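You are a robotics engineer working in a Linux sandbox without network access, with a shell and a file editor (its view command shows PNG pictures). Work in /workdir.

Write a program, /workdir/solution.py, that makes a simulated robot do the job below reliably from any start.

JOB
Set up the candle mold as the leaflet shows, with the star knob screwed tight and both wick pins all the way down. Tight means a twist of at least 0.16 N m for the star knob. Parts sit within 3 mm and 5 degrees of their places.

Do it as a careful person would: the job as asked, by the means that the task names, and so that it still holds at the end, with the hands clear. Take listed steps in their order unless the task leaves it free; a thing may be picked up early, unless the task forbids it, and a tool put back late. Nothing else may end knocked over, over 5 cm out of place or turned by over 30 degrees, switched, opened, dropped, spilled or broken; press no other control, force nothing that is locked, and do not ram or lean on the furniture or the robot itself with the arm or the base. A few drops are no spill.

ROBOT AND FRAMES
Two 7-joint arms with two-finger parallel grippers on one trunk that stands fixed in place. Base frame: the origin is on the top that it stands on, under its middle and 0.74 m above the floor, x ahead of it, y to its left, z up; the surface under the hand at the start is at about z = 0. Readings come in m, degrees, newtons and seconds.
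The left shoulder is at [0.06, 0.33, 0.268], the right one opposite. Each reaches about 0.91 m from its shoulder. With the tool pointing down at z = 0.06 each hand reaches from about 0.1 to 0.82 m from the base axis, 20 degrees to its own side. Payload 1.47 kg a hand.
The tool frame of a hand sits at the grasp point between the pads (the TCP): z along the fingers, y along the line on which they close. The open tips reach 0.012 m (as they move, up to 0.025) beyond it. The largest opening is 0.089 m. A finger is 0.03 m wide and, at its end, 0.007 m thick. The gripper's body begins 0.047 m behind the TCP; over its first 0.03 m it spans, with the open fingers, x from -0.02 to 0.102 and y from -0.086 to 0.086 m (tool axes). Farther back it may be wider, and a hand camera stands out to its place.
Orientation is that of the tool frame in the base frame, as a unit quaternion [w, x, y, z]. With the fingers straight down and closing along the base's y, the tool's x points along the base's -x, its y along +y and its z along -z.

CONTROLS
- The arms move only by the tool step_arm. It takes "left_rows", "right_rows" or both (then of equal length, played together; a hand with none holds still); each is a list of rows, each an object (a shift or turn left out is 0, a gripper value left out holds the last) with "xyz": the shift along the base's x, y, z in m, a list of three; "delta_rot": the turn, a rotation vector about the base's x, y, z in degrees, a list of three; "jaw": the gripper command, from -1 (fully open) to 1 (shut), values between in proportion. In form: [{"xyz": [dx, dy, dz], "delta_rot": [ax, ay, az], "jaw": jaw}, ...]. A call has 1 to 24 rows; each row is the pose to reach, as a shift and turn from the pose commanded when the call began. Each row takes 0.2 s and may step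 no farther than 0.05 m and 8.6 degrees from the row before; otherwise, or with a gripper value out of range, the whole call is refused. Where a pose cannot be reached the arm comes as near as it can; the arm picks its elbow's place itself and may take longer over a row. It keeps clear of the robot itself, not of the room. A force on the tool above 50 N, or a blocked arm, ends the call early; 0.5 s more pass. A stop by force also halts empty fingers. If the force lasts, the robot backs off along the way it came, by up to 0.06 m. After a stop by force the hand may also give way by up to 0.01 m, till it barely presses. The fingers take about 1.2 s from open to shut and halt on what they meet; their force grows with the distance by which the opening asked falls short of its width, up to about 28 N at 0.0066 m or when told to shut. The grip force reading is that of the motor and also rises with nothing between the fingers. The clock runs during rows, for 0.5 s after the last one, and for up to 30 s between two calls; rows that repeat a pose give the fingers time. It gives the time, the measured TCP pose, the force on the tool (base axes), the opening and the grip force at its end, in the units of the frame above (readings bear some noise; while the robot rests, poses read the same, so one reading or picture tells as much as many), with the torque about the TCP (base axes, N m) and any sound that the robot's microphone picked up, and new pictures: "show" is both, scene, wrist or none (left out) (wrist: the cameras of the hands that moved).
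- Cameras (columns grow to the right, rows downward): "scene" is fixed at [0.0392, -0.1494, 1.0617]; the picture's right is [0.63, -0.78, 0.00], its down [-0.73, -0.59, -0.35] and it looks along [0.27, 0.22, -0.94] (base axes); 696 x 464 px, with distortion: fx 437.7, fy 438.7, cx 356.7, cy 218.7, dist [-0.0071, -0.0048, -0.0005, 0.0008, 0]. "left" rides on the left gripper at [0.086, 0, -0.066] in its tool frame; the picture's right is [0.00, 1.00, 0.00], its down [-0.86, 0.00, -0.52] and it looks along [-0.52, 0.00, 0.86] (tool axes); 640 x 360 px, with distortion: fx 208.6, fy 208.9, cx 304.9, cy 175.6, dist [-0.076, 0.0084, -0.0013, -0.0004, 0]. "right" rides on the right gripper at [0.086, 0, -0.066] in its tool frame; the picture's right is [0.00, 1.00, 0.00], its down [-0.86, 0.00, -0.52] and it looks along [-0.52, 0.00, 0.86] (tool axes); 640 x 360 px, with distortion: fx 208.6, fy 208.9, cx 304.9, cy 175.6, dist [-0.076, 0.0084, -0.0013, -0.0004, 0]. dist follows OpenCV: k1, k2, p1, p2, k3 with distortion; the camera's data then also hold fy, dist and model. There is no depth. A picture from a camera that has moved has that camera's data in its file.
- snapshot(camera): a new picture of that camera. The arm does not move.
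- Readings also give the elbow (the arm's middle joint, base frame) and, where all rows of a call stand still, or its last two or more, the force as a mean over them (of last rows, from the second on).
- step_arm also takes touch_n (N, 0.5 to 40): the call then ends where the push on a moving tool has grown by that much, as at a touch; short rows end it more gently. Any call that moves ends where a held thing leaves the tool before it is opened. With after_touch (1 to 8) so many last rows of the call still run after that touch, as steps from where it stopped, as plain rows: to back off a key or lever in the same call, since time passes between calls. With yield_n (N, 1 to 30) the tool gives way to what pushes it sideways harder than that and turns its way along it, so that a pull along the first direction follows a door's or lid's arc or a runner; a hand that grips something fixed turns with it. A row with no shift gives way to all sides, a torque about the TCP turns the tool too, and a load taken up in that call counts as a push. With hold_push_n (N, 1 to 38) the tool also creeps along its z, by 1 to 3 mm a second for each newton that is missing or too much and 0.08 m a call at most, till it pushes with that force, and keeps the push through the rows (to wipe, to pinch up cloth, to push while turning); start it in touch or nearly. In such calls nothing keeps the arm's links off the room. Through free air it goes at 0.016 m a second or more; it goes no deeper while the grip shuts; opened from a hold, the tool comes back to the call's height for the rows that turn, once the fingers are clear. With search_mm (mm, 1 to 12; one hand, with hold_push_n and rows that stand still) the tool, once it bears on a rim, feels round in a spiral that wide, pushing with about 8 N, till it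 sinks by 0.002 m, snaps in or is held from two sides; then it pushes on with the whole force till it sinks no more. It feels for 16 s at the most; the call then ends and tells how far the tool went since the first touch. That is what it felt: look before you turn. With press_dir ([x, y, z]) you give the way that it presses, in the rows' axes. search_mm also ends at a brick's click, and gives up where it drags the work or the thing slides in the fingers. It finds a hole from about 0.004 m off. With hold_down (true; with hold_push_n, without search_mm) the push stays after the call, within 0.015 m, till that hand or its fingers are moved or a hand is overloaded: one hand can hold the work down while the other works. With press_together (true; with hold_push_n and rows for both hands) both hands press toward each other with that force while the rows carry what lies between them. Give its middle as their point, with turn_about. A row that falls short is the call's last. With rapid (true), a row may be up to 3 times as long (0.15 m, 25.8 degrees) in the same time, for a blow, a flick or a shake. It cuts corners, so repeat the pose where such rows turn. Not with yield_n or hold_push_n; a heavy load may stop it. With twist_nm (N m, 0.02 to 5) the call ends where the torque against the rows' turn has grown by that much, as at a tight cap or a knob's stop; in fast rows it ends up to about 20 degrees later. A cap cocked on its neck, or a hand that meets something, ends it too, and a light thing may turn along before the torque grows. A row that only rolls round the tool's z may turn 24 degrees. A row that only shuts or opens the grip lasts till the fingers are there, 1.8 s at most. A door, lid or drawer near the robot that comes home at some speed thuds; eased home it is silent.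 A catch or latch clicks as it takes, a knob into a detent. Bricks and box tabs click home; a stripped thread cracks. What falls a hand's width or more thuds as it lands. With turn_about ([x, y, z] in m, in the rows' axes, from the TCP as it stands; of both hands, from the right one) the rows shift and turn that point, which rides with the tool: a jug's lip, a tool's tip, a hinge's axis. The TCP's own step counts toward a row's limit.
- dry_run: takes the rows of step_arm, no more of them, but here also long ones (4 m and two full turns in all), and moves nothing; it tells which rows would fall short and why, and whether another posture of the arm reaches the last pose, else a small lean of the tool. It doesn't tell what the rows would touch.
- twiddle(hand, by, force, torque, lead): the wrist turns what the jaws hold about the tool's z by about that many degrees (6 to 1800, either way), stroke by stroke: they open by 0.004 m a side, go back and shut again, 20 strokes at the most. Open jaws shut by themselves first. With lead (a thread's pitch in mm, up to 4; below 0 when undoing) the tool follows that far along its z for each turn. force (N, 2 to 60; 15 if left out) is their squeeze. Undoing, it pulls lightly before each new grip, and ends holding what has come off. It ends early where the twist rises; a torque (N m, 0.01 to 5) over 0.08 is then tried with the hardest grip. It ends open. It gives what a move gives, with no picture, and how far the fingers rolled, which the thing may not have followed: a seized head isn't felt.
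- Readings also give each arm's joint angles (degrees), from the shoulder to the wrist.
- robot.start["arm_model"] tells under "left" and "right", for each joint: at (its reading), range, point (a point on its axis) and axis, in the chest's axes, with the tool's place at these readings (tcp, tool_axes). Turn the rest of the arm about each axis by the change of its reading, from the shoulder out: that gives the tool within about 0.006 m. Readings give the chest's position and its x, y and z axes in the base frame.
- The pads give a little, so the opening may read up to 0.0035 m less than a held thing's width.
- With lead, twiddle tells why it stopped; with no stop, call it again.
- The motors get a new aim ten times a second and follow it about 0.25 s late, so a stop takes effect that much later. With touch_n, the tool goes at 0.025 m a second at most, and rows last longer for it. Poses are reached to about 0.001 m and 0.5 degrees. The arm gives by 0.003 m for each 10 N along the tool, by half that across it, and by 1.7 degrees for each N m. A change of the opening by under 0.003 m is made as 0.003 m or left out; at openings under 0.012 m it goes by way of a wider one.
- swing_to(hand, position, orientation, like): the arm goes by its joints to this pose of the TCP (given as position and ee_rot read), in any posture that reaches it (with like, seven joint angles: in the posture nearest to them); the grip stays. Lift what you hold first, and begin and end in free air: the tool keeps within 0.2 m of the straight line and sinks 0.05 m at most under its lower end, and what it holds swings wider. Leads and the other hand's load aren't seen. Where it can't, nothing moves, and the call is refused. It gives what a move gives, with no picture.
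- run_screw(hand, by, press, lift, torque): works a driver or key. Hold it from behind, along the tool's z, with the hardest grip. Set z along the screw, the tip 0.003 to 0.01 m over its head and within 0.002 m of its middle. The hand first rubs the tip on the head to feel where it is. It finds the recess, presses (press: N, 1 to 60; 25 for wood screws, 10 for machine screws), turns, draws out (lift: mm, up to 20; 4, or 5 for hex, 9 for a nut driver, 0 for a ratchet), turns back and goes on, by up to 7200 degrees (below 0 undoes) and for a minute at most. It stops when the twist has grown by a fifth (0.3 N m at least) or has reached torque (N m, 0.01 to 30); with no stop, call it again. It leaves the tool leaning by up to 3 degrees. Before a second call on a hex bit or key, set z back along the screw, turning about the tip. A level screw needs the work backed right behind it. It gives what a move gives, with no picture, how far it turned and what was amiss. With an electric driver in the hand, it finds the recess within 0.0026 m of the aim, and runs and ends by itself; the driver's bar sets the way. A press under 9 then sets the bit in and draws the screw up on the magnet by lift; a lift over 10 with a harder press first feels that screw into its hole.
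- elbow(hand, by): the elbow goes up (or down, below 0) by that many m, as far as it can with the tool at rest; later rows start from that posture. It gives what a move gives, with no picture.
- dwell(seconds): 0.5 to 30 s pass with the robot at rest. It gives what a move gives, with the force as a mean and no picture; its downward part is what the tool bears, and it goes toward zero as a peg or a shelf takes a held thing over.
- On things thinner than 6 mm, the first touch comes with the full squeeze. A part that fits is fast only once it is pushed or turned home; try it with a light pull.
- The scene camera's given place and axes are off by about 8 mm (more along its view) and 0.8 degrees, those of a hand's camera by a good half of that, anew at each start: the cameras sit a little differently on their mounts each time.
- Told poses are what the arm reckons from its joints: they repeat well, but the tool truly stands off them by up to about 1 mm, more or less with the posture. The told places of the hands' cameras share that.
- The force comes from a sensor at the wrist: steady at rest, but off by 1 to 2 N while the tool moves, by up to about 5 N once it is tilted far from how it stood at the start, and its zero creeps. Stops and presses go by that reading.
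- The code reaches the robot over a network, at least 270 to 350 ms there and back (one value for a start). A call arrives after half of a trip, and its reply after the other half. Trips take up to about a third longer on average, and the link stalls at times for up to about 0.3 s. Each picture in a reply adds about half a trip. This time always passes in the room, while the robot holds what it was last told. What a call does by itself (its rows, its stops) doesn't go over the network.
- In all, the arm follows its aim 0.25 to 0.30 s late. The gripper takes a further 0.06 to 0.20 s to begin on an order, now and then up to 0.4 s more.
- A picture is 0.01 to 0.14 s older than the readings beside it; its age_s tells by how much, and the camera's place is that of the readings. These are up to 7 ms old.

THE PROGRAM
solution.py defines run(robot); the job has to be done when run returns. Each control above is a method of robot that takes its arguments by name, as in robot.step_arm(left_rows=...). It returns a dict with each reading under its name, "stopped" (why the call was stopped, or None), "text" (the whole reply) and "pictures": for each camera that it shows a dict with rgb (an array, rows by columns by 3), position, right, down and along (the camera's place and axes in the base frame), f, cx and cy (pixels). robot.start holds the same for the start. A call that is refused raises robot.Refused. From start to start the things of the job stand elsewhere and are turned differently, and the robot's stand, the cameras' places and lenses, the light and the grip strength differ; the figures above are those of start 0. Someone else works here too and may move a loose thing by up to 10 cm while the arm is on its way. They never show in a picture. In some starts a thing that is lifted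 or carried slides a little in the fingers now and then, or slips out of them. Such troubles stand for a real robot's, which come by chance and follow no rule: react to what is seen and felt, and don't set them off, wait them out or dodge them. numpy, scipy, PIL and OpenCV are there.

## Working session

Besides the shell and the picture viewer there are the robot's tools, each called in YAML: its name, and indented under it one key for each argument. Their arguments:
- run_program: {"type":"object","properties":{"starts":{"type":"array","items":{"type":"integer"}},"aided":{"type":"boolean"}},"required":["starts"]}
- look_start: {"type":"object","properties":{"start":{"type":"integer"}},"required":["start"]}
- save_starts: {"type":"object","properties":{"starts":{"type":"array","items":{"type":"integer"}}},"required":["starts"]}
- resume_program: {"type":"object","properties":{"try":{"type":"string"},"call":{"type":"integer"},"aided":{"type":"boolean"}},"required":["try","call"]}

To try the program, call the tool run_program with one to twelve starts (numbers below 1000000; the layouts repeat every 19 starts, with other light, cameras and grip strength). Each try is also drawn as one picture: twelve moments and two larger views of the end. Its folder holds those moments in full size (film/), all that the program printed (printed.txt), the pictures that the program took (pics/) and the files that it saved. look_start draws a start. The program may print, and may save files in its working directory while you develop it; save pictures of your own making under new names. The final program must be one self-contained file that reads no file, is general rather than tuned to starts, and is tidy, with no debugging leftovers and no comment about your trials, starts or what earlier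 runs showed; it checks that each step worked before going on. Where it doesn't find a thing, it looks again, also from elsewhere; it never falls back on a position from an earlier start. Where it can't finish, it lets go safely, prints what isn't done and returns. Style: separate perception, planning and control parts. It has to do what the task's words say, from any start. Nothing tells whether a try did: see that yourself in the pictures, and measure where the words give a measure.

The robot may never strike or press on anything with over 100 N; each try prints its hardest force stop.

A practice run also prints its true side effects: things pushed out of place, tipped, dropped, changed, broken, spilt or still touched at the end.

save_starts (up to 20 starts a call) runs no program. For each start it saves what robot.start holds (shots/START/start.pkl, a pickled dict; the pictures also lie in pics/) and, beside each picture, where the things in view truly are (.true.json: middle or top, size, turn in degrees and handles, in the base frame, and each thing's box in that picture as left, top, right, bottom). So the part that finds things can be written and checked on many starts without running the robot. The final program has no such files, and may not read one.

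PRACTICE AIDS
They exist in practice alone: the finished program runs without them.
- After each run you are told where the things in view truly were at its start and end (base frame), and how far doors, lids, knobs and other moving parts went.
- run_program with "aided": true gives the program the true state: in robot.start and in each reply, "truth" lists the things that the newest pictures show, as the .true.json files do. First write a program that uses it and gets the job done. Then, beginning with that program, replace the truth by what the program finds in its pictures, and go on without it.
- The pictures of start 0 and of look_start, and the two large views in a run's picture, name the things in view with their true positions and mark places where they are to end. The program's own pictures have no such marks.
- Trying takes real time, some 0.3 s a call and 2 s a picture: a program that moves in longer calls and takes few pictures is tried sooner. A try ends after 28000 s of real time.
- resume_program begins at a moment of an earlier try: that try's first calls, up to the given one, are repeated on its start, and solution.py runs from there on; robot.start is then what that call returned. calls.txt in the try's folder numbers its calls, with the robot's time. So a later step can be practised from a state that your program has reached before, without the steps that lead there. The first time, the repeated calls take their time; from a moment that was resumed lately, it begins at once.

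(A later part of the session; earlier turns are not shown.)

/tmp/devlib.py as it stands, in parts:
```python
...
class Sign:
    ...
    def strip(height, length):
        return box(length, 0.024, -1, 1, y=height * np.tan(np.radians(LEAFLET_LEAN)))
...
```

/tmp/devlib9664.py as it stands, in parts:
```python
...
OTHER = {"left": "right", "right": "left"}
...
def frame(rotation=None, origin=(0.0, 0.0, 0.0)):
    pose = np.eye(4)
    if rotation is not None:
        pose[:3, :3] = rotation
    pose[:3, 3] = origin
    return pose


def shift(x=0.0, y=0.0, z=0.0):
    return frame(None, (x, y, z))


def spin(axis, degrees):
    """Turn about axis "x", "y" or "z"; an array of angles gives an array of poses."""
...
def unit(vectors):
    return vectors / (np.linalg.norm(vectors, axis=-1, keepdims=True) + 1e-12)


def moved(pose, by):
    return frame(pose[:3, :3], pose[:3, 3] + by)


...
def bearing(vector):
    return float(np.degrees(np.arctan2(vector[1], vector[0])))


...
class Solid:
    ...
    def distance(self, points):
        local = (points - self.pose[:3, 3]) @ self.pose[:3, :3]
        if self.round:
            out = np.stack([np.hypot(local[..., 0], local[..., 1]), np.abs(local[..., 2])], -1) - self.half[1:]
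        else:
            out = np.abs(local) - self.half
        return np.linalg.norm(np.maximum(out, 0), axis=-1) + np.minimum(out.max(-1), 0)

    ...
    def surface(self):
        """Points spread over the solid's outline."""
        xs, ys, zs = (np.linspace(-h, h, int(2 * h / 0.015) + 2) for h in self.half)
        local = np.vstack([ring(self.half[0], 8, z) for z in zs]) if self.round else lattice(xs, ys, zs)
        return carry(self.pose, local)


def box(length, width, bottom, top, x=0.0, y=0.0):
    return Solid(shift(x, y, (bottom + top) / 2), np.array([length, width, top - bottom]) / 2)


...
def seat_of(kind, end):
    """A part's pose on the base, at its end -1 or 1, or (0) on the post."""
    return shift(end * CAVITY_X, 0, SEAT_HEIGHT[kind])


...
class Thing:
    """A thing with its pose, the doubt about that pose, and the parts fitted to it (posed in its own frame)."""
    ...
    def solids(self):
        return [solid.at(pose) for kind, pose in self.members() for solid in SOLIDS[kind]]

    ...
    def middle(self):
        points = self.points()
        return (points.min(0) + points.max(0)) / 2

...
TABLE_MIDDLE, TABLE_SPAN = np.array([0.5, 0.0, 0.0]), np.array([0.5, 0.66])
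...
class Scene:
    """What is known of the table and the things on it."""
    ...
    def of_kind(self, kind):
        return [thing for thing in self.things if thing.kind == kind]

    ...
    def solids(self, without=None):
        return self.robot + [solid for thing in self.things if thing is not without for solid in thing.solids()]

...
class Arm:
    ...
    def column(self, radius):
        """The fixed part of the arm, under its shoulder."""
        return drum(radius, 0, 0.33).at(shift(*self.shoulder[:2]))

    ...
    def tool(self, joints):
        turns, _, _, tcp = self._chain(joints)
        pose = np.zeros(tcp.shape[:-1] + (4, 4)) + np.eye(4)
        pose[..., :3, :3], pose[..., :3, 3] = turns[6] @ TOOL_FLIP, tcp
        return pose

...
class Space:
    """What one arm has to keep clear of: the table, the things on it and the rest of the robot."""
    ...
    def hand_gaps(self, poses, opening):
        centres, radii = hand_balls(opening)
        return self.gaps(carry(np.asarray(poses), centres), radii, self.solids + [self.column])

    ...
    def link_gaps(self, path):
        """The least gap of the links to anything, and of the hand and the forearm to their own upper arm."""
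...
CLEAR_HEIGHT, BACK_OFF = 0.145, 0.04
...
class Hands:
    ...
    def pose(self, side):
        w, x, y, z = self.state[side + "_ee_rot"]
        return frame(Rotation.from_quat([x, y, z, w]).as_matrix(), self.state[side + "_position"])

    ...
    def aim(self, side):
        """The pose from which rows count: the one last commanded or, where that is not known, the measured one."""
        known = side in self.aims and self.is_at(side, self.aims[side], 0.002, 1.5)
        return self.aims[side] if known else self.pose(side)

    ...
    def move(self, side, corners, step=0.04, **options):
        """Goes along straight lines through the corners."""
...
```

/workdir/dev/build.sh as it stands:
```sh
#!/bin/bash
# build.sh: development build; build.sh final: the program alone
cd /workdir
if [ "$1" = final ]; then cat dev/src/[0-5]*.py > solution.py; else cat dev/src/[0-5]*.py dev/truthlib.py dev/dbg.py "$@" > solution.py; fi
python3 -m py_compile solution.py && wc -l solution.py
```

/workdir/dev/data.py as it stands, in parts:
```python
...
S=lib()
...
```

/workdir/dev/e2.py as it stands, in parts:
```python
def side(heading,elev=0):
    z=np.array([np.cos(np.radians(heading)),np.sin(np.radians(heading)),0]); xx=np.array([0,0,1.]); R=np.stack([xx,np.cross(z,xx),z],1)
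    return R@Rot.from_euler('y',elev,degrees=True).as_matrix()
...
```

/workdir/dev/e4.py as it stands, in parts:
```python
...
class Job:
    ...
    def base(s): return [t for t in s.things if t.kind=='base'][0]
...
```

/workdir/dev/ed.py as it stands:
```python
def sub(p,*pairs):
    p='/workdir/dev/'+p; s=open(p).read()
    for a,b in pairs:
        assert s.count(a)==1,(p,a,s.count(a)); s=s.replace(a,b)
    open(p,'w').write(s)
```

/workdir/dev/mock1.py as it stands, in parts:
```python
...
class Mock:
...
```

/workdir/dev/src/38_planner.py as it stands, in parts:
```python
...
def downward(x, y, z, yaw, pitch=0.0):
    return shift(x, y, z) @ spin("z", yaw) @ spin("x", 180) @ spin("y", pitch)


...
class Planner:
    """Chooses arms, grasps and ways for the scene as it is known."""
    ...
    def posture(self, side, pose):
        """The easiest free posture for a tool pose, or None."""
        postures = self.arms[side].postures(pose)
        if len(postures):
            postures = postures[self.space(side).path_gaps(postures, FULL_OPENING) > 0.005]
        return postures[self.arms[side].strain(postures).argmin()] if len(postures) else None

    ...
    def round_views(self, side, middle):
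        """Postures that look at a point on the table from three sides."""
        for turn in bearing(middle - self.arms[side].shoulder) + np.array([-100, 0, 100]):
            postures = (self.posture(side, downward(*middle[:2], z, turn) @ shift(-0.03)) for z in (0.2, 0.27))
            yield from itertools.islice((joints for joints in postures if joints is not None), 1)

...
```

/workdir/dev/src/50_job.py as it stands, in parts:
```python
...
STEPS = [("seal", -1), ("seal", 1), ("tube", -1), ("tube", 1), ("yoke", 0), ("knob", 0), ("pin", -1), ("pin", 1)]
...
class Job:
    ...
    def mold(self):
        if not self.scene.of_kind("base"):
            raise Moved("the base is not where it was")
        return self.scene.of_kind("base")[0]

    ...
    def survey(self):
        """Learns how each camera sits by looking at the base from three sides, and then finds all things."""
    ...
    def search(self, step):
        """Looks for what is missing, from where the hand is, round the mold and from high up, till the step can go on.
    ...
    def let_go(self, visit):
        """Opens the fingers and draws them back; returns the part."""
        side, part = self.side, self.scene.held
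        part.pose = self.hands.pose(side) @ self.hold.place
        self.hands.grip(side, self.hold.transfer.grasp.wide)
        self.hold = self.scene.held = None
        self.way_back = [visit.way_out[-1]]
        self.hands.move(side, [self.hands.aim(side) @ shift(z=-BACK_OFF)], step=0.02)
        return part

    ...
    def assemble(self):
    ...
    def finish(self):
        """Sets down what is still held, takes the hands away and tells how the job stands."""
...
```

```bash
cd /workdir; python3 - <<'E'
import re,glob,numpy as np
# largest forces by call type in all logged runs since 037
rows=[]
for f in sorted(glob.glob('runs/0[34]*/log.txt')):
    if int(f[5:8])<34: continue
    for l in open(f):
        m=re.match(r'\s+c(\d+) t\d+ (\w+)',l)
        F=re.search(r'F\[(.*?)\]',l)
        if m and F:
            n=np.linalg.norm(eval(F.group(1)))
            if n>22 or '50 N' in l or 'blocked' in l or 'above' in l: rows.append((f[5:18],round(n),l.strip()[:240]))
for r in rows: print(*r)
E
```

```text
037_start127/ 1 c190 t479 step_ l 14x xyz=[-0.3, 0.3, 23.0] delta_rot=[0.45, 0.28, -104.35]  -> [486.7, -43.9, 219.0] F[0.5, -0.3, 0.4] Tz0.01 op53.7/0 stopped in row 14 (left hand): the arm was blocked (forearm on something outside); the commanded pose is
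037_start128/ 3 c57 t150 step_ l 1x jaw=1.0  -> [202.5, 282.2, 46.1] F[-0.4, -0.2, 3.2] Tz0.0 op38.8/25 stopped in row 1 (left hand): the force on the tool passed its limit at 50 N (the readings are from after the
039_start141/ 3 c45 t122 step_ l 7x xyz=[0.0, 0.0, -6.8] {'touch_n': 3} -> [237.2, 160.2, 38.4] F[-0.4, 1.4, 2.2] Tz0.04 op44.4/27 stopped in row 6 (left hand): the force on the tool passed its limit at 50 N (the readings are from after the
```

```bash
cd /workdir/dev; cat mock1.py | head -120; ls; cat truthlib.py
```

```text
"""Offline closed-loop mock: kinematics, crude contacts, flat renderer. usage: mock1.py start[:trouble] ..."""
import sys,pickle,json,time,glob,cv2,numpy as np
sys.path.insert(0,'/workdir/dev')
from data import S
from scipy.spatial.transform import Rotation
TILT={(8,'seal'):178,(10,'seal'):-2,(13,'knob'):-10,(16,'seal'):87,(18,'knob'):23}
def all_truth(st):
    d={}
    for k in (st%19,st%19+19):
      for f in glob.glob(f'/workdir/shots/{k}/pics/*.true.json'):
        for x in json.load(open(f))['things']: d[(x['name'],tuple(np.round(x['centre'],2)))]=x
    return list(d.values())
PAINT=dict(metal=(150,150,150),red=(190,40,35),yellow=(235,200,70),slate=(55,57,65),blue=(40,110,210),pale=(225,225,222)); PAINT['not mat']=(165,140,115); PAINT['pale or not mat']=(225,225,222)
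class Mock:
    class Refused(Exception): pass
    def __init__(s,st,trouble='',seed=0):
        s.rng=np.random.default_rng(st+1000*seed); s.trouble=trouble
        s.start=pickle.load(open(f'/workdir/shots/{st}/start.pkl','rb')); s.things=[]
        for t in S.things_from_truth(all_truth(st)):
            if any(u.kind==t.kind and np.linalg.norm(u.middle-t.middle)<0.02 for u in s.things): continue
            if t.kind in('seal','knob') and t.tilt>3:
                h=TILT.get((st%19,t.kind))
                if h is None:
                    b=min([u for u in S.things_from_truth(all_truth(st)) if u.kind=='board'],key=lambda u:np.linalg.norm(u.middle-t.centre)); d=t.centre-b.middle; h=np.degrees(np.arctan2(d[1],d[0])); h=90*round(h/90)
                t.pose=S.shift(*t.centre)@S.spin('z',h)@S.spin('y',t.raw['tilt'])@S.spin('z',30)@S.shift(z=-t.height/2)
            s.things.append(t)
        B=[t for t in s.things if t.kind=='board']; b0=[t for t in s.things if t.kind=='base'][0]
        if len(B)==1:
            c=np.mean([t.middle for t in s.things if t.kind=='pin'],0); s.things.append(S.Thing('board',S.shift(*(c*(1,1,0)))@S.spin('z',0)@S.shift(*(-c*(1,1,0)))@B[0].pose)); d=S.unit((c-B[0].middle)*(1,1,0)); ax=np.eye(3)[np.abs(d).argmax()]*np.sign(d[np.abs(d).argmax()]); s.things[-1].pose=S.moved(B[0].pose,ax*0.45)
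        s.base=[t for t in s.things if t.kind=='base'][0]; s.base.pose=S.moved(s.base.pose,(0,0,-s.base.pose[2,3]))
        s.table=(-0.1,0.65,-0.5,0.7) if s.base.pose[0,3]<0.35 else (-0.1,1.05,-0.39,0.38)
        s.arms={h:S.Arm(h,s.start) for h in S.SIDES}; s.q={h:np.array(s.start[h+'_joint angles']) for h in S.SIDES}; s.op={h:0.0889 for h in S.SIDES}
        s.mount={h:S.Mount(np.array([0.086,0,-0.066]),S.nudged(np.eye(4),s.rng.normal(size=6)*np.r_[[0.004]*3,[0.007]*3],np.zeros(3))) for h in S.SIDES}
        s.held={}; s.t=0; s.force=0; s.twist=0; s.knob=None; s.seated=[]; s.pics=0; s.carried=0; s.log=[]; s.side='left'
        s.start.update(s.out()); s.start['pictures']={h:s.picture(h,False) for h in S.SIDES}
    def tool(s,h): return s.arms[h].tool(s.q[h])
    def out(s,stopped=None):
        o=dict(stopped=stopped,time_s=round(s.t,1),text='')
        for h in S.SIDES:
            T=s.tool(h); x,y,z,w=Rotation.from_matrix(T[:3,:3]).as_quat()
            o.update({h+'_position':T[:3,3].round(4).tolist(),h+'_ee_rot':[w,x,y,z],h+'_joint angles':s.q[h].round(1).tolist(),h+'_opening':s.op[h],h+'_grasp_force':20*(h in s.held),h+'_contact_force':[0,0,s.force],h+'_ft_torque':[0,0,s.twist]})
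        return o
    def picture(s,h,draw=True):
        T=s.tool(h); R=T[:3,:3]@np.array([[0,1,0],[-0.8572,0,-0.515],[-0.515,0,0.8572]]).T
        p=dict(position=S.carry(T,[0.086,0,-0.066]),right=R[:,0],down=R[:,1],along=R[:,2],f=208.6,fy=208.6,cx=305.,cy=176.,dist=[0]*5,rgb=np.zeros((360,640,3),np.uint8))
        if not draw: return p
        V=S.View(p,s.mount[h],T,s.op[h]); im=np.zeros((1080,1920,3),np.uint8); im[:]=(140,105,75); C=S.invert(V.camera); eye=V.camera[:3,3]
        def fill(P,col):
            L=S.carry(C,P)
            if L[:,2].max()<0.02: return
            if L[:,2].min()<0.02:
                a=L[L[:,2]>=0.02][:,None]; b=L[L[:,2]<0.02][None]; L=np.vstack([a[:,0],(a+(b-a)*((a[...,2:]-0.02)/(a[...,2:]-b[...,2:]))).reshape(-1,3)])
            u=((L[:,:2]/L[:,2:]*208.6+(305,176))+0.5)*3-0.5
            cv2.fillConvexPoly(im,np.int32(np.round(cv2.convexHull(np.float32(u))*16)),col,8,4)
        fill(S.lattice(s.table[:2],s.table[2:],(0,)),(70,113,108)); items=[]
        for t in s.things:
            if t.kind in('board','base'):
                if t.kind=='board': fill(t.points(),PAINT['not mat']); continue
                fill(S.carry(t.pose,S.slab(0.17,0.076,0.01,0,0.012)),(120,120,120)); fill(S.carry(t.pose,S.RIMS['base'][0][0]),(225,225,228))
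                for r in S.RIMS['base'][1:]: fill(S.carry(t.pose,r[0]),(175,175,178))
            for i,(paint,l) in enumerate(S.LUMPS[t.kind]):
                P=S.carry(t.pose,l); lv=1 if t.kind=='seal' and t in s.seated else 0
                items.append((np.linalg.norm(P.mean(0)-eye)+lv-0.2*(t.kind in('yoke','knob','pin') and P[:,2].mean()>0.1)-0.1*(t.kind in('knob','pin') and P[:,2].mean()>0.118),P,PAINT[paint],t if i==len(S.LUMPS[t.kind])-1 or t.kind=='yoke' else None))
        for so in V.hand: items.append((np.linalg.norm(so.pose[:3,3]-eye)-0.3,so.surface(),(35,35,35),None))
        for _,P,col,t in sorted(items,key=lambda x:-x[0]):
            fill(P,col)
            if t and t.kind!='base':
                for rim,face,side in S.RIMS.get(t.kind,[]):
                    R_=S.carry(t.pose,rim)
                    if face*t.pose[:3,2]@(eye-R_.mean(0))>0: fill(R_,(240,240,240) if side>0 else (25,22,22))
        im=cv2.GaussianBlur(cv2.resize(im,(640,360),interpolation=cv2.INTER_AREA),(0,0),0.6)
        p['rgb']=np.uint8(np.clip(im+s.rng.normal(size=im.shape)*2,0,255)); s.pics+=1; s.last=p['rgb']
        return p
    def snapshot(s,camera): s.t+=0.5; return dict(pictures={camera:s.picture(camera)},stopped=None)
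    def sync(s):
        for h,(t,pl) in s.held.items():
            if t is not s.knob: t.pose=s.tool(h)@pl
    def check(s,h,path,what):
        held=s.held.get(h); T=s.arms[h].tool(path)
        near=[t for t in s.things if not(held and t is held[0])]
        sp=S.Space(s.arms[h],[x for t in near for x in t.solids()],s.arms[S.OTHER[h]],s.q[S.OTHER[h]]); sp.other_radii=sp.other_radii-0.015
        g=min(sp.hand_gaps(T,s.op[h]).min()+0.002,sp.link_gaps(path).min()+0.01)
        if held and what=='swing': g=min(g,sp.load_gaps(T,S.Thing(held[0].kind,held[1])).min()+0.003)
        if g<-0.0025: print(f'   !! collision {what} {h} {g*1000:.1f} mm at t={s.t:.0f}')
    def events(s,h,goal):
        kind,_,what=s.trouble.partition('.')
        if h in s.held and s.held[h][0].kind==kind and what.startswith('drop'):
            t,_=s.held.pop(h); s.op[h]=0; s.trouble=''; att=what[4:] or '0'
            R=S.spin('z',s.rng.uniform(0,360))@(S.spin('x',float(att)) if kind=='yoke' else S.spin('y',float(att))@S.spin('z',30))
            for _ in range(200):
                p=t.middle*(1,1,0)+s.rng.normal(size=3)*(0.08,0.08,0); u=S.Thing(kind,R); u.pose=S.moved(R,p-u.middle*(1,1,0)-(0,0,u.points()[:,2].min()))
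                if all(x.distance(u.points()).min()>0.005 for o in s.things if o is not t for x in o.solids()) and s.table[2]+0.08<p[1]<s.table[3]-0.08 and 0.2<p[0]<s.table[1]-0.08: break
            t.pose=u.pose; print('   [dropped at',p.round(2),']'); return 'the thing left the hand'
        if h in s.held and s.held[h][0].kind==kind and what=='slide':
            t,pl=s.held[h]; s.held[h]=(t,S.invert(s.tool(h))@S.moved(t.pose,(0,0,-0.004))); s.trouble=''; print('   [slid]')
        if what=='move':
            for t in s.things:
                if t.kind==kind and t not in s.seated and np.linalg.norm((t.middle-goal)[:2])<0.06 and goal[2]<0.3 and (kind!='base' or h in s.held):
                    for _ in range(200):
                        a=s.rng.uniform(0,6.3); d=s.rng.uniform(0.03,0.1); N=S.nudged(np.eye(4),np.array([d*np.cos(a),d*np.sin(a),0,0,0,s.rng.normal()*0.3]),t.middle*(1,1,0)); u=S.Thing(kind,N@t.pose)
                        if kind!='base': u.pose[2,3]-=u.points()[:,2].min()
                        P=np.vstack([x.surface() for x in u.solids()])
                        if all(x.distance(P).min()>0.005 for o in s.things if o is not t and o not in s.seated for x in o.solids()) and u.middle[0]>0.17:
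                            t.pose=u.pose
                            for o in s.seated if kind=='base' else (): o.pose=N@o.pose
                            print('   [moved by %.0f mm]'%(d*1000)); break
                    s.trouble=''; break
    def swing_to(s,hand,position,orientation,like):
        path=np.linspace(s.q[hand],like,20); s.check(hand,path,'swing'); s.t+=1.5+np.abs(path[0]-path[-1]).max()/60
        s.q[hand]=np.array(like); s.sync(); st=s.events(hand,np.array(position)); s.sync(); return s.out(st)
    def floor(s,t):
        """lowest height for the held thing's lowest point"""
        P=t.points(); low=P[P[:,2]<P[:,2].min()+0.001].mean(0); end=t.pose[:3,3] if t.tilt<90 else S.carry(t.pose,[0,0,S.TUBE_LENGTH]); loc=S.carry(S.invert(s.base.pose),end)
        if abs(loc[0])<0.085 and abs(loc[1])<0.038:
            e=np.hypot(abs(loc[0])-(0 if t.kind in('yoke','knob') else 0.045),loc[1]); s.err=e; ok=e<{'tube':0.002,'seal':0.002}.get(t.kind,0.0013)
            return S.SEAT_HEIGHT[t.kind]+(0 if ok and t.kind!='knob' else S.ENTRY_DEPTH[t.kind]),ok
        return 0.0,False
    def goto(s,h,poses):
        path=s.arms[h].follow(s.q[h],poses)
        if path is None:
b1.py
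b2.py
b3.py
b4.py
b5.py
b6.py
b7.py
build.sh
c1.py
c2.py
data.py
dbg.py
e1.py
e2.py
e3.py
e4.py
e5.py
e6.py
ed.py
final_046.py
h1.py
h2.py
kin0.py
kn.py
m2.py
m3.py
m4.py
m5.py
mock0.py
mock1.py
p1.py
p10.py
p11.py
p12.py
p13.py
p14.py
p2.py
p3.py
p4.py
p5.py
p6.py
p7.py
p8.py
p9.py
plan1.py
q1.py
q2.py
q3.py
q4.py
q5.py
q6.py
q7.py
q8.py
r1.py
r2.py
r3.py
r4.py
r5.py
replay.py
s1.py
s10.py
s11.py
s12.py
s13.py
s14.py
s2.py
s3.py
s4.py
s5.py
s6.py
s7.py
s8.py
s9.py
seal2.py
seq.py
sheet.py
src
src_bak_011
src_bak_012
src_bak_016
src_bak_017
src_bak_021
src_bak_024
src_bak_028
src_bak_037
src_bak_040
src_bak_042
src_bak_045
t1.py
t2.py
t3.py
t4.py
t5.py
t6.py
t7.py
t8.py
t9.py
truthlib.py
vlib.py
x_drop.py
x_drop2.py
x_drop3.py
x_drop4.py
x_model.py
x_prepare.py
x_resume.py
x_round.py
x_swing.py
x_tight.py
xlib.py
y1.py
y10.py
y2.py
y3.py
y4.py
y5.py
y6.py
y7.py
y8.py
y9.py
z1.py
z10.py
z11.py
z12.py
z13.py
z14.py
z15.py
z16.py
z17.py
z18.py
z19.py
z2.py
z20.py
z21.py
z22.py
z23.py
z24.py
z3.py
z30.py
z4.py
z5.py
z6.py
z7.py
z8.py
z9.py
zlib_.py

def things_from_truth(truth):
    out=[]
    for t in truth:
        kind=t['name'].split()[-1]; c=np.array(t['centre']); R=spin('z',t['yaw'])
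        if kind=='leaflet': T=shift(c[0],c[1])@R@shift(y=-0.0965)
        elif kind=='board': T=shift(c[0],c[1])@R
        else: T=shift(*c)@R@spin('x',t['tilt'] if t['tilt']>3 else 0)@shift(z=-t['size'][2]/2)
        out.append(Thing(kind,T)); out[-1].centre=c; out[-1].height=t['size'][2]; out[-1].raw={k:t[k] for k in('centre','yaw','tilt')}
        if kind=='pin' and abs(c[2]-0.07)<0.003: out.append(Thing('holder',shift(c[0],c[1])))
    return out
```

```bash
cd /workdir/dev; sed -n '120,220p' mock1.py; cd /workdir; python3 - <<'E'
# how often and how far has the base been moved by the other person in all runs? (from logs: 'base' mentions)
import glob,re
for f in sorted(glob.glob('runs/0[2-4]*/printed.txt')):
    s=open(f).read()
    if 'base' in s: print(f,[l for l in dict.fromkeys(s.splitlines()) if 'base' in l][:3], 'OK' if 'is set up' in s else 'FAIL')
E
```

```text
        if path is None:
            lo,hi=s.arms[h].low.copy(),s.arms[h].high.copy(); s.arms[h].low=lo-5; s.arms[h].high=hi+5; path=s.arms[h].follow(s.q[h],poses); s.arms[h].low,s.arms[h].high=lo,hi
        if path is None: print('   !! fell short',h,s.t); return
        s.check(h,path,'move'); s.q[h]=path[-1]; s.sync()
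    def step_arm(s,**k):
        st=None; s.force=0; s.twist=0
        for h in S.SIDES:
            rows=k.get(h+'_rows')
            if rows is None: continue
            assert 1<=len(rows)<=24,len(rows)
            X=np.array([[0]*6]+[list(r.get('xyz',[0,0,0]))+list(r.get('delta_rot',[0,0,0])) for r in rows],float); d=np.diff(X,axis=0); T=s.tool(h)
            assert np.linalg.norm(d[:,:3],axis=1).max()<=0.05 and (np.linalg.norm(d[:,3:],axis=1).max()<=8.6 or np.abs(np.cross(d[:,3:],T[:3,2])).max()<0.01 and np.abs(d[:,3:]).max()<=24)
            s.t+=0.9+0.2*len(rows)
            ps=[S.frame(Rotation.from_rotvec(x[3:],degrees=True).as_matrix()@T[:3,:3],T[:3,3]+x[:3]) for x in X[1:]]
            held=s.held.get(h)
            if 'hold_push_n' in k and not X[:,3:].any(): ps=[S.moved(T,(0,0,-0.01))]
            if held and held[0] is s.knob:
                if X[-1,2]>0 and not X[-1,3:].any(): s.force=-3; continue
                if s.tight and 'jaw' not in rows[-1]: s.twist=0.3*bool(X[-1,3:].any()); continue
            elif held and ps[-1][2,3]<T[2,3]:
                u=S.Thing(held[0].kind,ps[-1]@held[1]); f,ok=s.floor(u); over=f-u.points()[:,2].min()
                if over>0:
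                    if 'touch_n' not in k and 'hold_push_n' not in k: print('   !! rammed',over)
                    ps=[S.moved(ps[-1],(0,0,over))]; st='touch'; s.log.append(f'{held[0].kind[:2]}{s.err*1000:.1f}') if f>0 and 'touch_n' in k else 0
            if held and held[0].kind=='knob' and s.knob is None and 'hold_push_n' in k and X[-1,3:].any() and s.floor(held[0])[1]: s.knob=held[0]; s.tight=False
            if 'jaw' in rows[-1]:
                s.t+=1; want=(1-rows[-1]['jaw'])/2*0.0889
                if want>s.op[h]:
                    s.op[h]=want
                    if held:
                        t=s.held.pop(h)[0]; f,ok=s.floor(t); t.pose=S.moved(t.pose,(0,0,(f-t.points()[:,2].min()) if t is not s.knob else 0))
                        if ok and t not in s.seated:
                            loc=S.invert(s.base.pose)@t.pose; t.pose=s.base.pose@S.nearest_twin(t.kind,S.seat_of(t.kind,0 if t.kind in('yoke','knob') else np.sign(loc[0,3])),loc,t.kind=='knob'); s.seated.append(t)
                        elif not ok and t.tilt<(60 if t.kind=='seal' else 25): t.pose=S.shift(*t.pose[:2,3],f)@S.spin('z',S.heading(t.pose))
                        elif t.kind=='yoke' and t.tilt<80: t.pose=S.shift(*t.pose[:2,3],f)@S.spin('z',S.heading(t.pose))@S.shift(x=0.03*np.sign(t.pose[2,0])); print('   [toppled]')
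                        elif t.kind=='seal' and t.tilt>110: t.pose=S.shift(*t.middle[:2],S.SEAL_TOP)@S.spin('x',180)
                        elif not ok: print('   [left tilted %.0f]'%t.tilt)
                elif not held:
                    old=s.op[h]; s.op[h]=want; best=None
                    for t in s.things if want<old-0.004 and (want==0 or abs(want-0.0475)<1e-4 or abs(want-0.0405)<1e-4) else ():
                        if t.kind in S.SEAT_HEIGHT:
                            P=S.lattice(np.linspace(-0.015,0.015,7),np.arange(-old/2,old/2,0.0005),(0.006,0.012,0.018)); ins=np.min([x.distance(S.carry(T,P)) for x in t.solids()],0)<0
                            if ins.any(): best=(t,P[ins,1].min(),P[ins,1].max())
                    if best:
                        t,a,b=best; s.op[h]=b-a if t.kind!='knob' else 0.032; s.held[h]=(t,S.shift(y=-(a+b)/2)@S.invert(T)@t.pose); s.sync()
                        if t in s.seated and t is not s.knob: s.seated.remove(t)
            s.goto(h,ps)
        return s.out(st)
    def twiddle(s,hand,by,lead,torque):
        s.t+=110; assert s.knob; T=s.tool(hand); s.held.pop(hand,None); s.op[hand]=0.048; d=s.knob.pose[2,3]-S.SEAT_HEIGHT['knob']
        s.knob.pose=s.base.pose@S.seat_of('knob',0)@S.spin('z',S.heading(T)-S.heading(s.base.pose)); s.goto(hand,[S.moved(T,(0,0,-d))]); s.tight=True
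        return s.out('the twist at the wrist rose to the torque asked for')
if __name__=='__main__':
    for a in sys.argv[1:]:
        st,_,tr=a.partition(':'); m=Mock(int(st),tr); t0=time.time(); print('==',a,flush=True); J=S.Job(m); plans=[]
        take=J.take
        def logged(t): plans.append(f'{t.part.kind[:2]}:{t.take.side[0]}{t.grasp.pitch}({t.cost:.0f})'+'*'*(not t.goal.on_mold)); take(t)
        J.take=logged; J.assemble(); J.finish()
        print('  ',' '.join(plans),'|',' '.join(m.log),f'| seated {len(m.seated)} sim {m.t:.0f} pics {m.pics} cpu {time.time()-t0:.0f}',flush=True); cv2.imwrite('/tmp/last.png',m.last[:,:,::-1])
runs/022_start60/printed.txt ['At the pin: the leaflet or the base was not found.'] FAIL
runs/025_start100/printed.txt ['prepare: the views of the base do not agree', 'At the seal: the views of the base do not agree.', 'At the seal: things at the base are not as they were.'] OK
runs/025_start112/printed.txt ['At the tube: things at the base are not as they were.'] OK
runs/037_start133/printed.txt ['At the seal: the views of the base do not agree.'] OK
runs/041_start186/printed.txt ['At the knob: things at the base are not as they were.'] OK
runs/042_start199/printed.txt ['At the knob: things at the base are not as they were.'] OK
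runs/042_start200/printed.txt ['At the knob: things at the base are not as they were.'] OK
runs/042_start206/printed.txt ['At the knob: things at the base are not as they were.'] OK
runs/042_start207/printed.txt ['At the knob: things at the base are not as they were.'] OK
runs/044_start209/printed.txt ['At the seal: the views of the base do not agree.'] FAIL
runs/044_start214/printed.txt ['At the knob: things at the base are not as they were.'] OK
runs/044_start217/printed.txt ['At the knob: things at the base are not as they were.'] OK
runs/045_start223/printed.txt ['At the knob: things at the base are not as they were.'] OK
runs/046_start238/printed.txt ['At the seal: the views of the base do not agree.'] FAIL
```

```bash
cd /workdir/dev; export OMP_NUM_THREADS=1; cat > z31.py <<'E'
# close views of each hand for displaced bases
from mock1 import *
def setup(st,dx,dy,turn=0):
    m=Mock(st); m.base.pose=S.moved(m.base.pose,(dx,dy,0))@S.spin('z',turn)
    P=np.vstack([x.surface() for x in m.base.solids()])
    cols=[a.column(0.065) for a in m.arms.values()]
    if min(x.distance(P).min() for x in S.MAST+cols+[x for o in m.things if o is not m.base for x in o.solids()])<0.0: return None
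    sc=S.Scene(cols); sc.things=list(m.things); sc.calibrated=True
    return m,sc,S.Planner(m.arms,sc,lambda h:m.q[h])
if __name__=='__main__':
  for st in map(int,sys.argv[1:]):
    print('layout',st)
    for r in (0,0.05,0.1):
        out=[]
        for a in range(0,360,30) if r else (0,):
            o=setup(st,r*np.cos(np.radians(a)),r*np.sin(np.radians(a)))
            if not o: out.append('--'); continue
            m,sc,P=o; P.unseen=[S.box(0.9,1.4,0,0.135,x=0.6)]
            out.append(''.join(str(len(list(P.round_views(h,m.base.middle)))) for h in S.SIDES))
        print('  r',r,' '.join(out),flush=True)
E
time python3 z31.py 10 0 7 2 4 1 5
```

```text
layout 10
  r 0 33
  r 0.05 33 33 33 33 31 32 33 33 33 33 33 33
  r 0.1 -- -- -- -- -- 30 31 33 33 -- 33 33
layout 0
  r 0 33
  r 0.05 33 33 33 33 31 32 32 33 33 33 33 33
  r 0.1 33 -- -- -- -- -- 31 33 33 33 33 33
layout 7
  r 0 33
  r 0.05 33 33 33 33 31 32 32 33 33 33 33 33
  r 0.1 -- -- -- -- -- 30 31 33 33 -- 33 33
layout 2
  r 0 33
  r 0.05 33 33 33 33 33 33 33 33 33 33 33 33
  r 0.1 -- -- 33 33 33 -- -- -- 33 33 33 33
layout 4
  r 0 33
  r 0.05 33 33 33 33 33 33 33 33 33 33 33 33
  r 0.1 33 33 33 33 -- -- -- -- 33 33 33 33
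layout 1
  r 0 33
  r 0.05 33 33 33 33 33 33 33 33 33 33 33 33
  r 0.1 -- -- 33 33 33 33 -- 33 -- -- 33 --
layout 5
  r 0 33
  r 0.05 33 33 33 33 33 33 33 33 33 33 33 33
  r 0.1 -- -- 31 33 33 33 -- 33 33 33 -- --
real	0m17.915s
user	0m17.583s
sys	0m0.159s
```

```bash
cd /workdir/dev; export OMP_NUM_THREADS=1; cat > z32.py <<'E'
from z31 import *
for st,r,a in ((10,0.1,150),(10,0.1,180),(10,0.05,120),(5,0.1,60)):
    m,sc,P=setup(st,r*np.cos(np.radians(a)),r*np.sin(np.radians(a))); P.unseen=[S.box(0.9,1.4,0,0.135,x=0.6)]
    mid=m.base.middle; print(st,r,a,mid.round(2))
    for h in S.SIDES:
        b=S.bearing(mid-m.arms[h].shoulder)
        home=S.unit((m.arms[h].shoulder-mid)*(1,1,0)); opn=S.unit((S.TABLE_MIDDLE-mid)*(1,1,0))
        for name,off in (('0',0*home),('home5',0.05*home),('home10',0.1*home),('open5',0.05*opn),('open10',0.1*opn)):
            s=''
            for z in (0.2,0.27):
                s+=''.join('x' if P.posture(h,S.downward(*(mid+off)[:2],z,b+t)@S.shift(-0.03)) is not None else '.' for t in range(-180,180,20))+' '
            print('  ',h,name.ljust(7),s)
E
time python3 z32.py
```

```text
10 0.1 150 [0.17 0.18 0.07]
   left 0       xxxxxxxxxxxxxxxxxx xxxxxxxxxxxxxxxxxx 
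   left home5   ...x...........x.. ...x...........x.. 
   left home10  .................. .................. 
   left open5   xxxxxxxxxxxxxxxxxx xxxxxxxxxxxxxxxxxx 
   left open10  xxxxxxxxxxxxxxxxxx xxxxxxxxxxxxxxxxxx 
   right 0       .................. .................. 
   right home5   ........x.....x... .................. 
   right home10  xx.xxxxxxxxxxxxxxx x...x..xxxx.xxxx.. 
   right open5   .x......xx....xx.. .........xx....xx. 
   right open10  xxxxxxxxxxxxxxxxxx xxxxxxxxxxxxxxxxxx 
10 0.1 180 [0.16 0.12 0.07]
   left 0       xxxxxxxxxxxxxxxxxx xxxxxxxxxxxxxxxxxx 
   left home5   ..xxx..x...x..xxx. ..xxx..xxxxx..xxx. 
   left home10  .................. .................. 
   left open5   xxxxxxxxxxxxxxxxxx xxxxxxxxxxxxxxxxxx 
   left open10  xxxxxxxxxxxxxxxxxx xxxxxxxxxxxxxxxxxx 
   right 0       ........x.....x... .................. 
   right home5   xx.xxxxxxxxxxxxxxx x...x..xxx..xxxx.. 
   right home10  xxxxxxxxxxxxxxxxxx xxxxxxxxxxxxxxxxxx 
   right open5   xxxxxxxxxxxxxxxxxx xxxxxxxxxxxxxxxxxx 
   right open10  xxxxxxxxxxxxxxxxxx xxxxxxxxxxxxxxxxxx 
10 0.05 120 [0.24 0.17 0.07]
   left 0       xxxxxxxxxxxxxxxxxx xxxxxxxxxxxxxxxxxx 
   left home5   xxxxx..xxxxx..xxxx xxxxxxxxxxxxxxxxxx 
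   left home10  .................. .................. 
   left open5   xxxxxxxxxxxxxxxxxx xxxxxxxxxxxxxxxxxx 
   left open10  xxxxxxxxxxxxxxxxxx xxxxxxxxxxxxxxxxxx 
   right 0       .........xx....xx. ..x...x..xxx...xxx 
   right home5   xxxxxxxxxxxxxxxxxx xxxxxxxxxxxxxxxxxx 
   right home10  xxxxxxxxxxxxxxxxxx xxxxxxxxxxxxxxxxxx 
   right open5   xxxxxxxxxxxxxxxxxx xxxxxxxxxxxxxxxxxx 
   right open10  xxxxxxxxxxxxxxxxxx xxxxxxxxxxxxxxxxxx 
5 0.1 60 [0.57 0.14 0.07]
   left 0       xxxxxxxxxxxxxxxxxx xxxxxxxxxxxxxxxxxx 
   left home5   xxxxxxxxxxxxxxxxxx xxxxxxxxxxxxxxxxxx 
   left home10  xxxxxxxxxxxxxxxxxx xxxxxxxxxxxxxxxxxx 
   left open5   xxxxxxxxxxxxxxxxxx xxxxxxxxxxxxxxxxxx 
   left open10  xxxxxxxxxxxxxxxxxx xxxxxxxxxxxxxxxxxx 
   right 0       .....xxxxxxxxx.... .......xxxxx...... 
   right home5   xxxxxxxxxxxxxxxxxx .xxxxxxxxxxxxxxxxx 
   right home10  xxxxxxxxxxxxxxxxxx xxxxxxxxxxxxxxxxxx 
   right open5   xxxxxxxxxxxxxxxxxx ..xxxxxxxxxxxxxxx. 
   right open10  xxxxxxxxxxxxxxxxxx xxxxxxxxxxxxxxxxxx 
real	0m32.479s
user	0m32.287s
sys	0m0.092s
```

```bash
cd /workdir/dev; export OMP_NUM_THREADS=1; python3 - <<'E'
from ed import sub
sub('src/38_planner.py',
('''        """Postures that look at a point on the table from three sides."""
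        for turn in bearing(middle - self.arms[side].shoulder) + np.array([-100, 0, 100]):
            postures = (self.posture(side, downward(*middle[:2], z, turn) @ shift(-0.03)) for z in (0.2, 0.27))
''','''        """Postures that look at a point on the table from three sides; from over it or, failing that, beside it."""
        shoulder = self.arms[side].shoulder
        inward = unit(((shoulder + TABLE_MIDDLE) / 2 - middle)[:2])
        for turn in bearing(middle - shoulder) + np.array([-100, 0, 100]):
            postures = (self.posture(side, downward(*middle[:2] + aside * inward, z, turn) @ shift(-0.03))
                        for aside in (0.0, 0.04, 0.08, 0.12) for z in (0.2, 0.27))
'''))
E
time python3 z31.py 10 7 5
cat > z33.py <<'E'
from z31 import *
for a in sys.argv[1:]:
    st,r,ang=a.split(':'); r,ang=float(r),np.radians(float(ang)); o=setup(int(st),r*np.cos(ang),r*np.sin(ang))
    if not o: print('==',a,'no room'); continue
    m=o[0]; t0=time.time(); print('==',a,m.base.middle.round(3),flush=True); J=S.Job(m); plans=[]
    take=J.take
    def logged(t): plans.append(f'{t.part.kind[:2]}:{t.take.side[0]}{t.grasp.pitch}({t.cost:.0f})'+'*'*(not t.goal.on_mold)); take(t)
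    J.take=logged; J.assemble(); J.finish()
    print('  ',' '.join(plans),'|',' '.join(m.log),f'| seated {len(m.seated)} sim {m.t:.0f} pics {m.pics} cpu {time.time()-t0:.0f}',flush=True)
E
(python3 z33.py 10:0.1:180 7:0.1:150 0:0.1:210 > /tmp/m1.txt 2>&1 &) ; timeout 500 python3 z33.py 10:0.1:150 7:0.05:120 5:0.1:60 > /tmp/m2.txt 2>&1; cat /tmp/m1.txt /tmp/m2.txt | uniq -c
```

```text
layout 10
  r 0 33
  r 0.05 33 33 33 33 33 33 33 33 33 33 33 33
  r 0.1 -- -- -- -- -- 33 33 33 33 -- 33 33
layout 7
  r 0 33
  r 0.05 33 33 33 33 33 33 33 33 33 33 33 33
  r 0.1 -- -- -- -- -- 33 33 33 33 -- 33 33
layout 5
  r 0 33
  r 0.05 33 33 33 33 33 33 33 33 33 33 33 33
  r 0.1 -- -- 33 33 33 33 -- 33 33 33 -- --
      1 == 10:0.1:180 [0.16  0.125 0.068]
      1    !! fell short left 426.1482207590653
      1 The mold is set up.
      1    se:r-20(3) se:l40(9) tu:r-20(2) tu:l-60(6) yo:l0(4) kn:l-10(4)* kn:l0(1) pi:l0(2) pi:r0(2) | se0.3 se0.3 tu0.2 tu0.2 yo0.1 kn0.2 pi0.6 pi0.7 | seated 8 sim 514 pics 63 cpu 114
      1 == 7:0.1:150 [0.163 0.17  0.068]
      1 == 10:0.1:150 [0.173 0.175 0.068]
      1    !! fell short left 405.83176223934345
      1 The mold is set up.
      1    se:l20(7) se:l-30(7) tu:l-20(3) tu:l-60(6) yo:l-20(4) kn:l-10(5)* kn:l0(2) pi:l0(2) pi:l0(2) | se0.3 se0.2 tu0.0 tu0.4 yo0.1 kn0.2 pi0.8 pi0.7 | seated 8 sim 482 pics 63 cpu 96
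      1 == 7:0.05:120 [0.225 0.163 0.068]
      1 The mold is set up.
      1    se:l10(3) se:l0(14) tu:l0(1) tu:r-10(2) yo:r0(3) kn:l0(2) pi:l0(1) pi:l-10(2) | se0.3 se0.3 tu0.3 tu0.3 yo0.0 kn0.1 pi0.5 pi0.5 | seated 8 sim 466 pics 58 cpu 146
      1 == 5:0.1:60 [0.57  0.14  0.068]
      1 The mold is set up.
      1    se:l0(2) se:l10(2) tu:l0(1) tu:l20(2) yo:r10(4) kn:l0(1) pi:l0(1) pi:l0(1) | se0.4 se0.7 tu0.4 tu0.3 yo0.1 kn0.2 pi0.7 pi0.3 | seated 8 sim 449 pics 58 cpu 37
real	0m9.777s
user	0m9.638s
sys	0m0.111s
```

```bash
sleep 100; cat /tmp/m1.txt | uniq -c; ps aux | grep z33 | head -3
```

```text
      1 == 10:0.1:180 [0.16  0.125 0.068]
      1    !! fell short left 426.1482207590653
      1 The mold is set up.
      1    se:r-20(3) se:l40(9) tu:r-20(2) tu:l-60(6) yo:l0(4) kn:l-10(4)* kn:l0(1) pi:l0(2) pi:r0(2) | se0.3 se0.3 tu0.2 tu0.2 yo0.1 kn0.2 pi0.6 pi0.7 | seated 8 sim 514 pics 63 cpu 114
      1 == 7:0.1:150 [0.163 0.17  0.068]
      1    !! collision move left -19.5 mm at t=398
      1 The mold is set up.
      1    se:l0(16) se:l10(4) tu:l-20(3) tu:r10(1) yo:l-20(4) kn:l0(2) pi:l-10(3) pi:r0(1) | se0.4 se0.3 tu0.1 tu0.3 yo0.1 kn0.2 pi0.6 pi0.8 | seated 8 sim 488 pics 58 cpu 184
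      1 == 0:0.1:210 [0.174 0.078 0.068]
      1    !! collision move left -4.3 mm at t=389
      1 The mold is set up.
      1    se:r0(2) se:r-30(6) tu:r10(1) tu:r60(6) yo:r0(3) kn:r0(6) pi:l0(1) pi:r0(2) | se0.3 se0.1 tu0.3 tu0.2 yo0.1 kn0.1 pi0.6 pi0.7 | seated 8 sim 482 pics 58 cpu 77
agent    10426  0.0  0.0   4320  2680 ?        S    16:51   0:00 grep z33
```

```bash
cd /workdir/dev; export OMP_NUM_THREADS=1; cat > z34.py <<'E'
# the knob and pin stage on displaced bases, with what each scrape is against
from z31 import *
import traceback
def prefit(m,J,n):
    J.survey(); mold=J.mold
    for kind,end in S.STEPS[:n]:
        t=next(t for t in m.things if t.kind==kind and t not in m.seated); t.pose=m.base.pose@S.seat_of(kind,end); m.seated.append(t)
        if J.scene.of_kind(kind): J.scene.things.remove(J.scene.of_kind(kind)[0])
        mold.fitted.append(S.Thing(kind,S.seat_of(kind,end)))
def where(): return '/'.join(f.name for f in traceback.extract_stack()[-12:-2] if 'devlib' in f.filename and f.name not in('ask','act','play'))
def check(s,h,path,what):
    held=s.held.get(h); T=s.arms[h].tool(path); near=[t for t in s.things if not(held and t is held[0])]
    sp=S.Space(s.arms[h],[x for t in near for x in t.solids()],s.arms[S.OTHER[h]],s.q[S.OTHER[h]]); sp.other_radii=sp.other_radii-0.015
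    names=['table','other']+[t.kind for t in near for x in t.solids()]+['mast']*3+['othercol','col']
    G=sp.hand_gaps(T,s.op[h]).min(0); L=sp.link_gaps(path).min()
    if G.min()<-0.004: print(f'   !! hand {names[G.argmin()]} {G.min()*1000:.0f} {h} j7 {path[0][6]:.0f}->{path[-1][6]:.0f}',where())
    if L<-0.012: print(f'   !! link {L*1000:.0f} {h}',path[0].round(),path[-1].round(),where())
Mock.check=check
goto=Mock.goto
def goto2(s,h,poses):
    q=s.q[h].copy(); goto(s,h,poses)
    if np.allclose(q,s.q[h]) and np.abs(poses[-1]-s.tool(h)).max()>0.02: print('     from',q.round(),where())
Mock.goto=goto2
if __name__=='__main__':
  for a in sys.argv[1:]:
    st,r,ang=a.split(':'); r,ang=float(r),np.radians(float(ang)); o=setup(int(st),r*np.cos(ang),r*np.sin(ang))
    if not o: print('==',a,'no room'); continue
    m=o[0]; t0=time.time(); print('==',a,m.base.middle.round(3),flush=True); J=S.Job(m); plans=[]; prefit(m,J,5)
    take=J.take
    def logged(t): plans.append(f'{t.part.kind[:2]}:{t.take.side[0]}{t.grasp.pitch}({t.cost:.0f})'+'*'*(not t.goal.on_mold)); take(t)
    J.take=logged; J.assemble(); J.finish()
    print('  ',' '.join(plans),f'| seated {len(m.seated)} cpu {time.time()-t0:.0f}',flush=True)
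E
(python3 z34.py 10:0.1:180 7:0.1:150 > /tmp/m1.txt 2>&1 &) ; timeout 500 python3 z34.py 10:0.1:150 0:0.1:210 > /tmp/m2.txt 2>&1; sleep 10; cat /tmp/m1.txt /tmp/m2.txt | uniq -c
```

```text
      1 == 10:0.1:180 [0.16  0.125 0.068]
      1    !! fell short left 242.5249140372526
      1      from [ 97. -58. -28. 161. -24.  74. -57.] assemble/work_on/deliver/back_away/move
      1 The mold is set up.
      1    kn:l-10(5)* kn:l0(1) pi:l0(2) pi:r0(2) | seated 8 cpu 37
      1 == 7:0.1:150 [0.163 0.17  0.068]
      1    !! fell short left 219.46597490560745
      1      from [ 98. -74. -32. 165. -31.  86. -53.] assemble/work_on/deliver/back_away/move
      1 The mold is set up.
      1    kn:l0(2) pi:l-20(3) pi:r0(1) | seated 8 cpu 34
      1 == 10:0.1:150 [0.173 0.175 0.068]
      1    !! fell short left 244.08245360739895
      1      from [ 92. -72. -31. 165. -29.  85. -60.] assemble/work_on/deliver/back_away/move
      1 The mold is set up.
      1    kn:l-10(5)* kn:l0(1) pi:l0(2) pi:l0(2) | seated 8 cpu 45
      1 == 0:0.1:210 [0.174 0.078 0.068]
      1    !! link -14 left [-49. -32.  -9. 117.  -5.  94.   3.] [-49. -32.  -9. 117.  -5.  94.   3.] assemble/work_on/take/grip
      1 The mold is set up.
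      1    kn:r0(6) pi:l0(1) pi:r0(2) | seated 8 cpu 32
```

```bash
cd /workdir/dev; export OMP_NUM_THREADS=1; python3 - <<'E'
from ed import sub
sub('src/50_job.py',
('''        self.way_back = [visit.way_out[-1]]
        self.hands.move(side, [self.hands.aim(side) @ shift(z=-BACK_OFF)], step=0.02)
''','''        tool = self.hands.aim(side)
        self.way_back = [frame(tool[:3, :3], visit.way_out[-1][:3, 3])]
        self.hands.move(side, [tool @ shift(z=-BACK_OFF)], step=0.02)
'''))
E
(python3 z34.py 10:0.1:180 7:0.1:150 2:0.1:90 1:0.1:270 > /tmp/m1.txt 2>&1 &) ; timeout 500 python3 z34.py 10:0.1:150 0:0.1:0 7:0.1:330 4:0.1:270 > /tmp/m2.txt 2>&1; sleep 15; cat /tmp/m1.txt /tmp/m2.txt | uniq -c; ./build.sh
```

```text
      1 == 10:0.1:180 [0.16  0.125 0.068]
      1 The mold is set up.
      1    kn:l-10(5)* kn:l0(1) pi:l0(2) pi:r0(2) | seated 8 cpu 37
      1 == 7:0.1:150 [0.163 0.17  0.068]
      1 The mold is set up.
      1    kn:l0(2) pi:l-20(3) pi:r0(1) | seated 8 cpu 34
      1 == 2:0.1:90 [0.493 0.057 0.068]
      1 The mold is set up.
      1    kn:r20(5)* kn:l0(1) pi:r0(1) pi:l0(1) | seated 8 cpu 30
      1 == 1:0.1:270 no room
      1 == 10:0.1:150 [0.173 0.175 0.068]
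      1 The mold is set up.
      1    kn:l-10(5)* kn:l0(1) pi:l0(2) pi:l0(2) | seated 8 cpu 43
      1 == 0:0.1:0 [0.361 0.128 0.068]
      1 The mold is set up.
      1    kn:r0(6) pi:l0(1) pi:r0(1) | seated 8 cpu 31
      1 == 7:0.1:330 [0.337 0.07  0.068]
      1 The mold is set up.
      1    kn:l0(1) pi:l0(1) pi:r0(1) | seated 8 cpu 28
      1 == 4:0.1:270 [ 0.48  -0.154  0.068]
      1 The mold is set up.
      1    kn:l0(1) pi:r0(1) pi:r0(1) | seated 8 cpu 32
2391 solution.py
```

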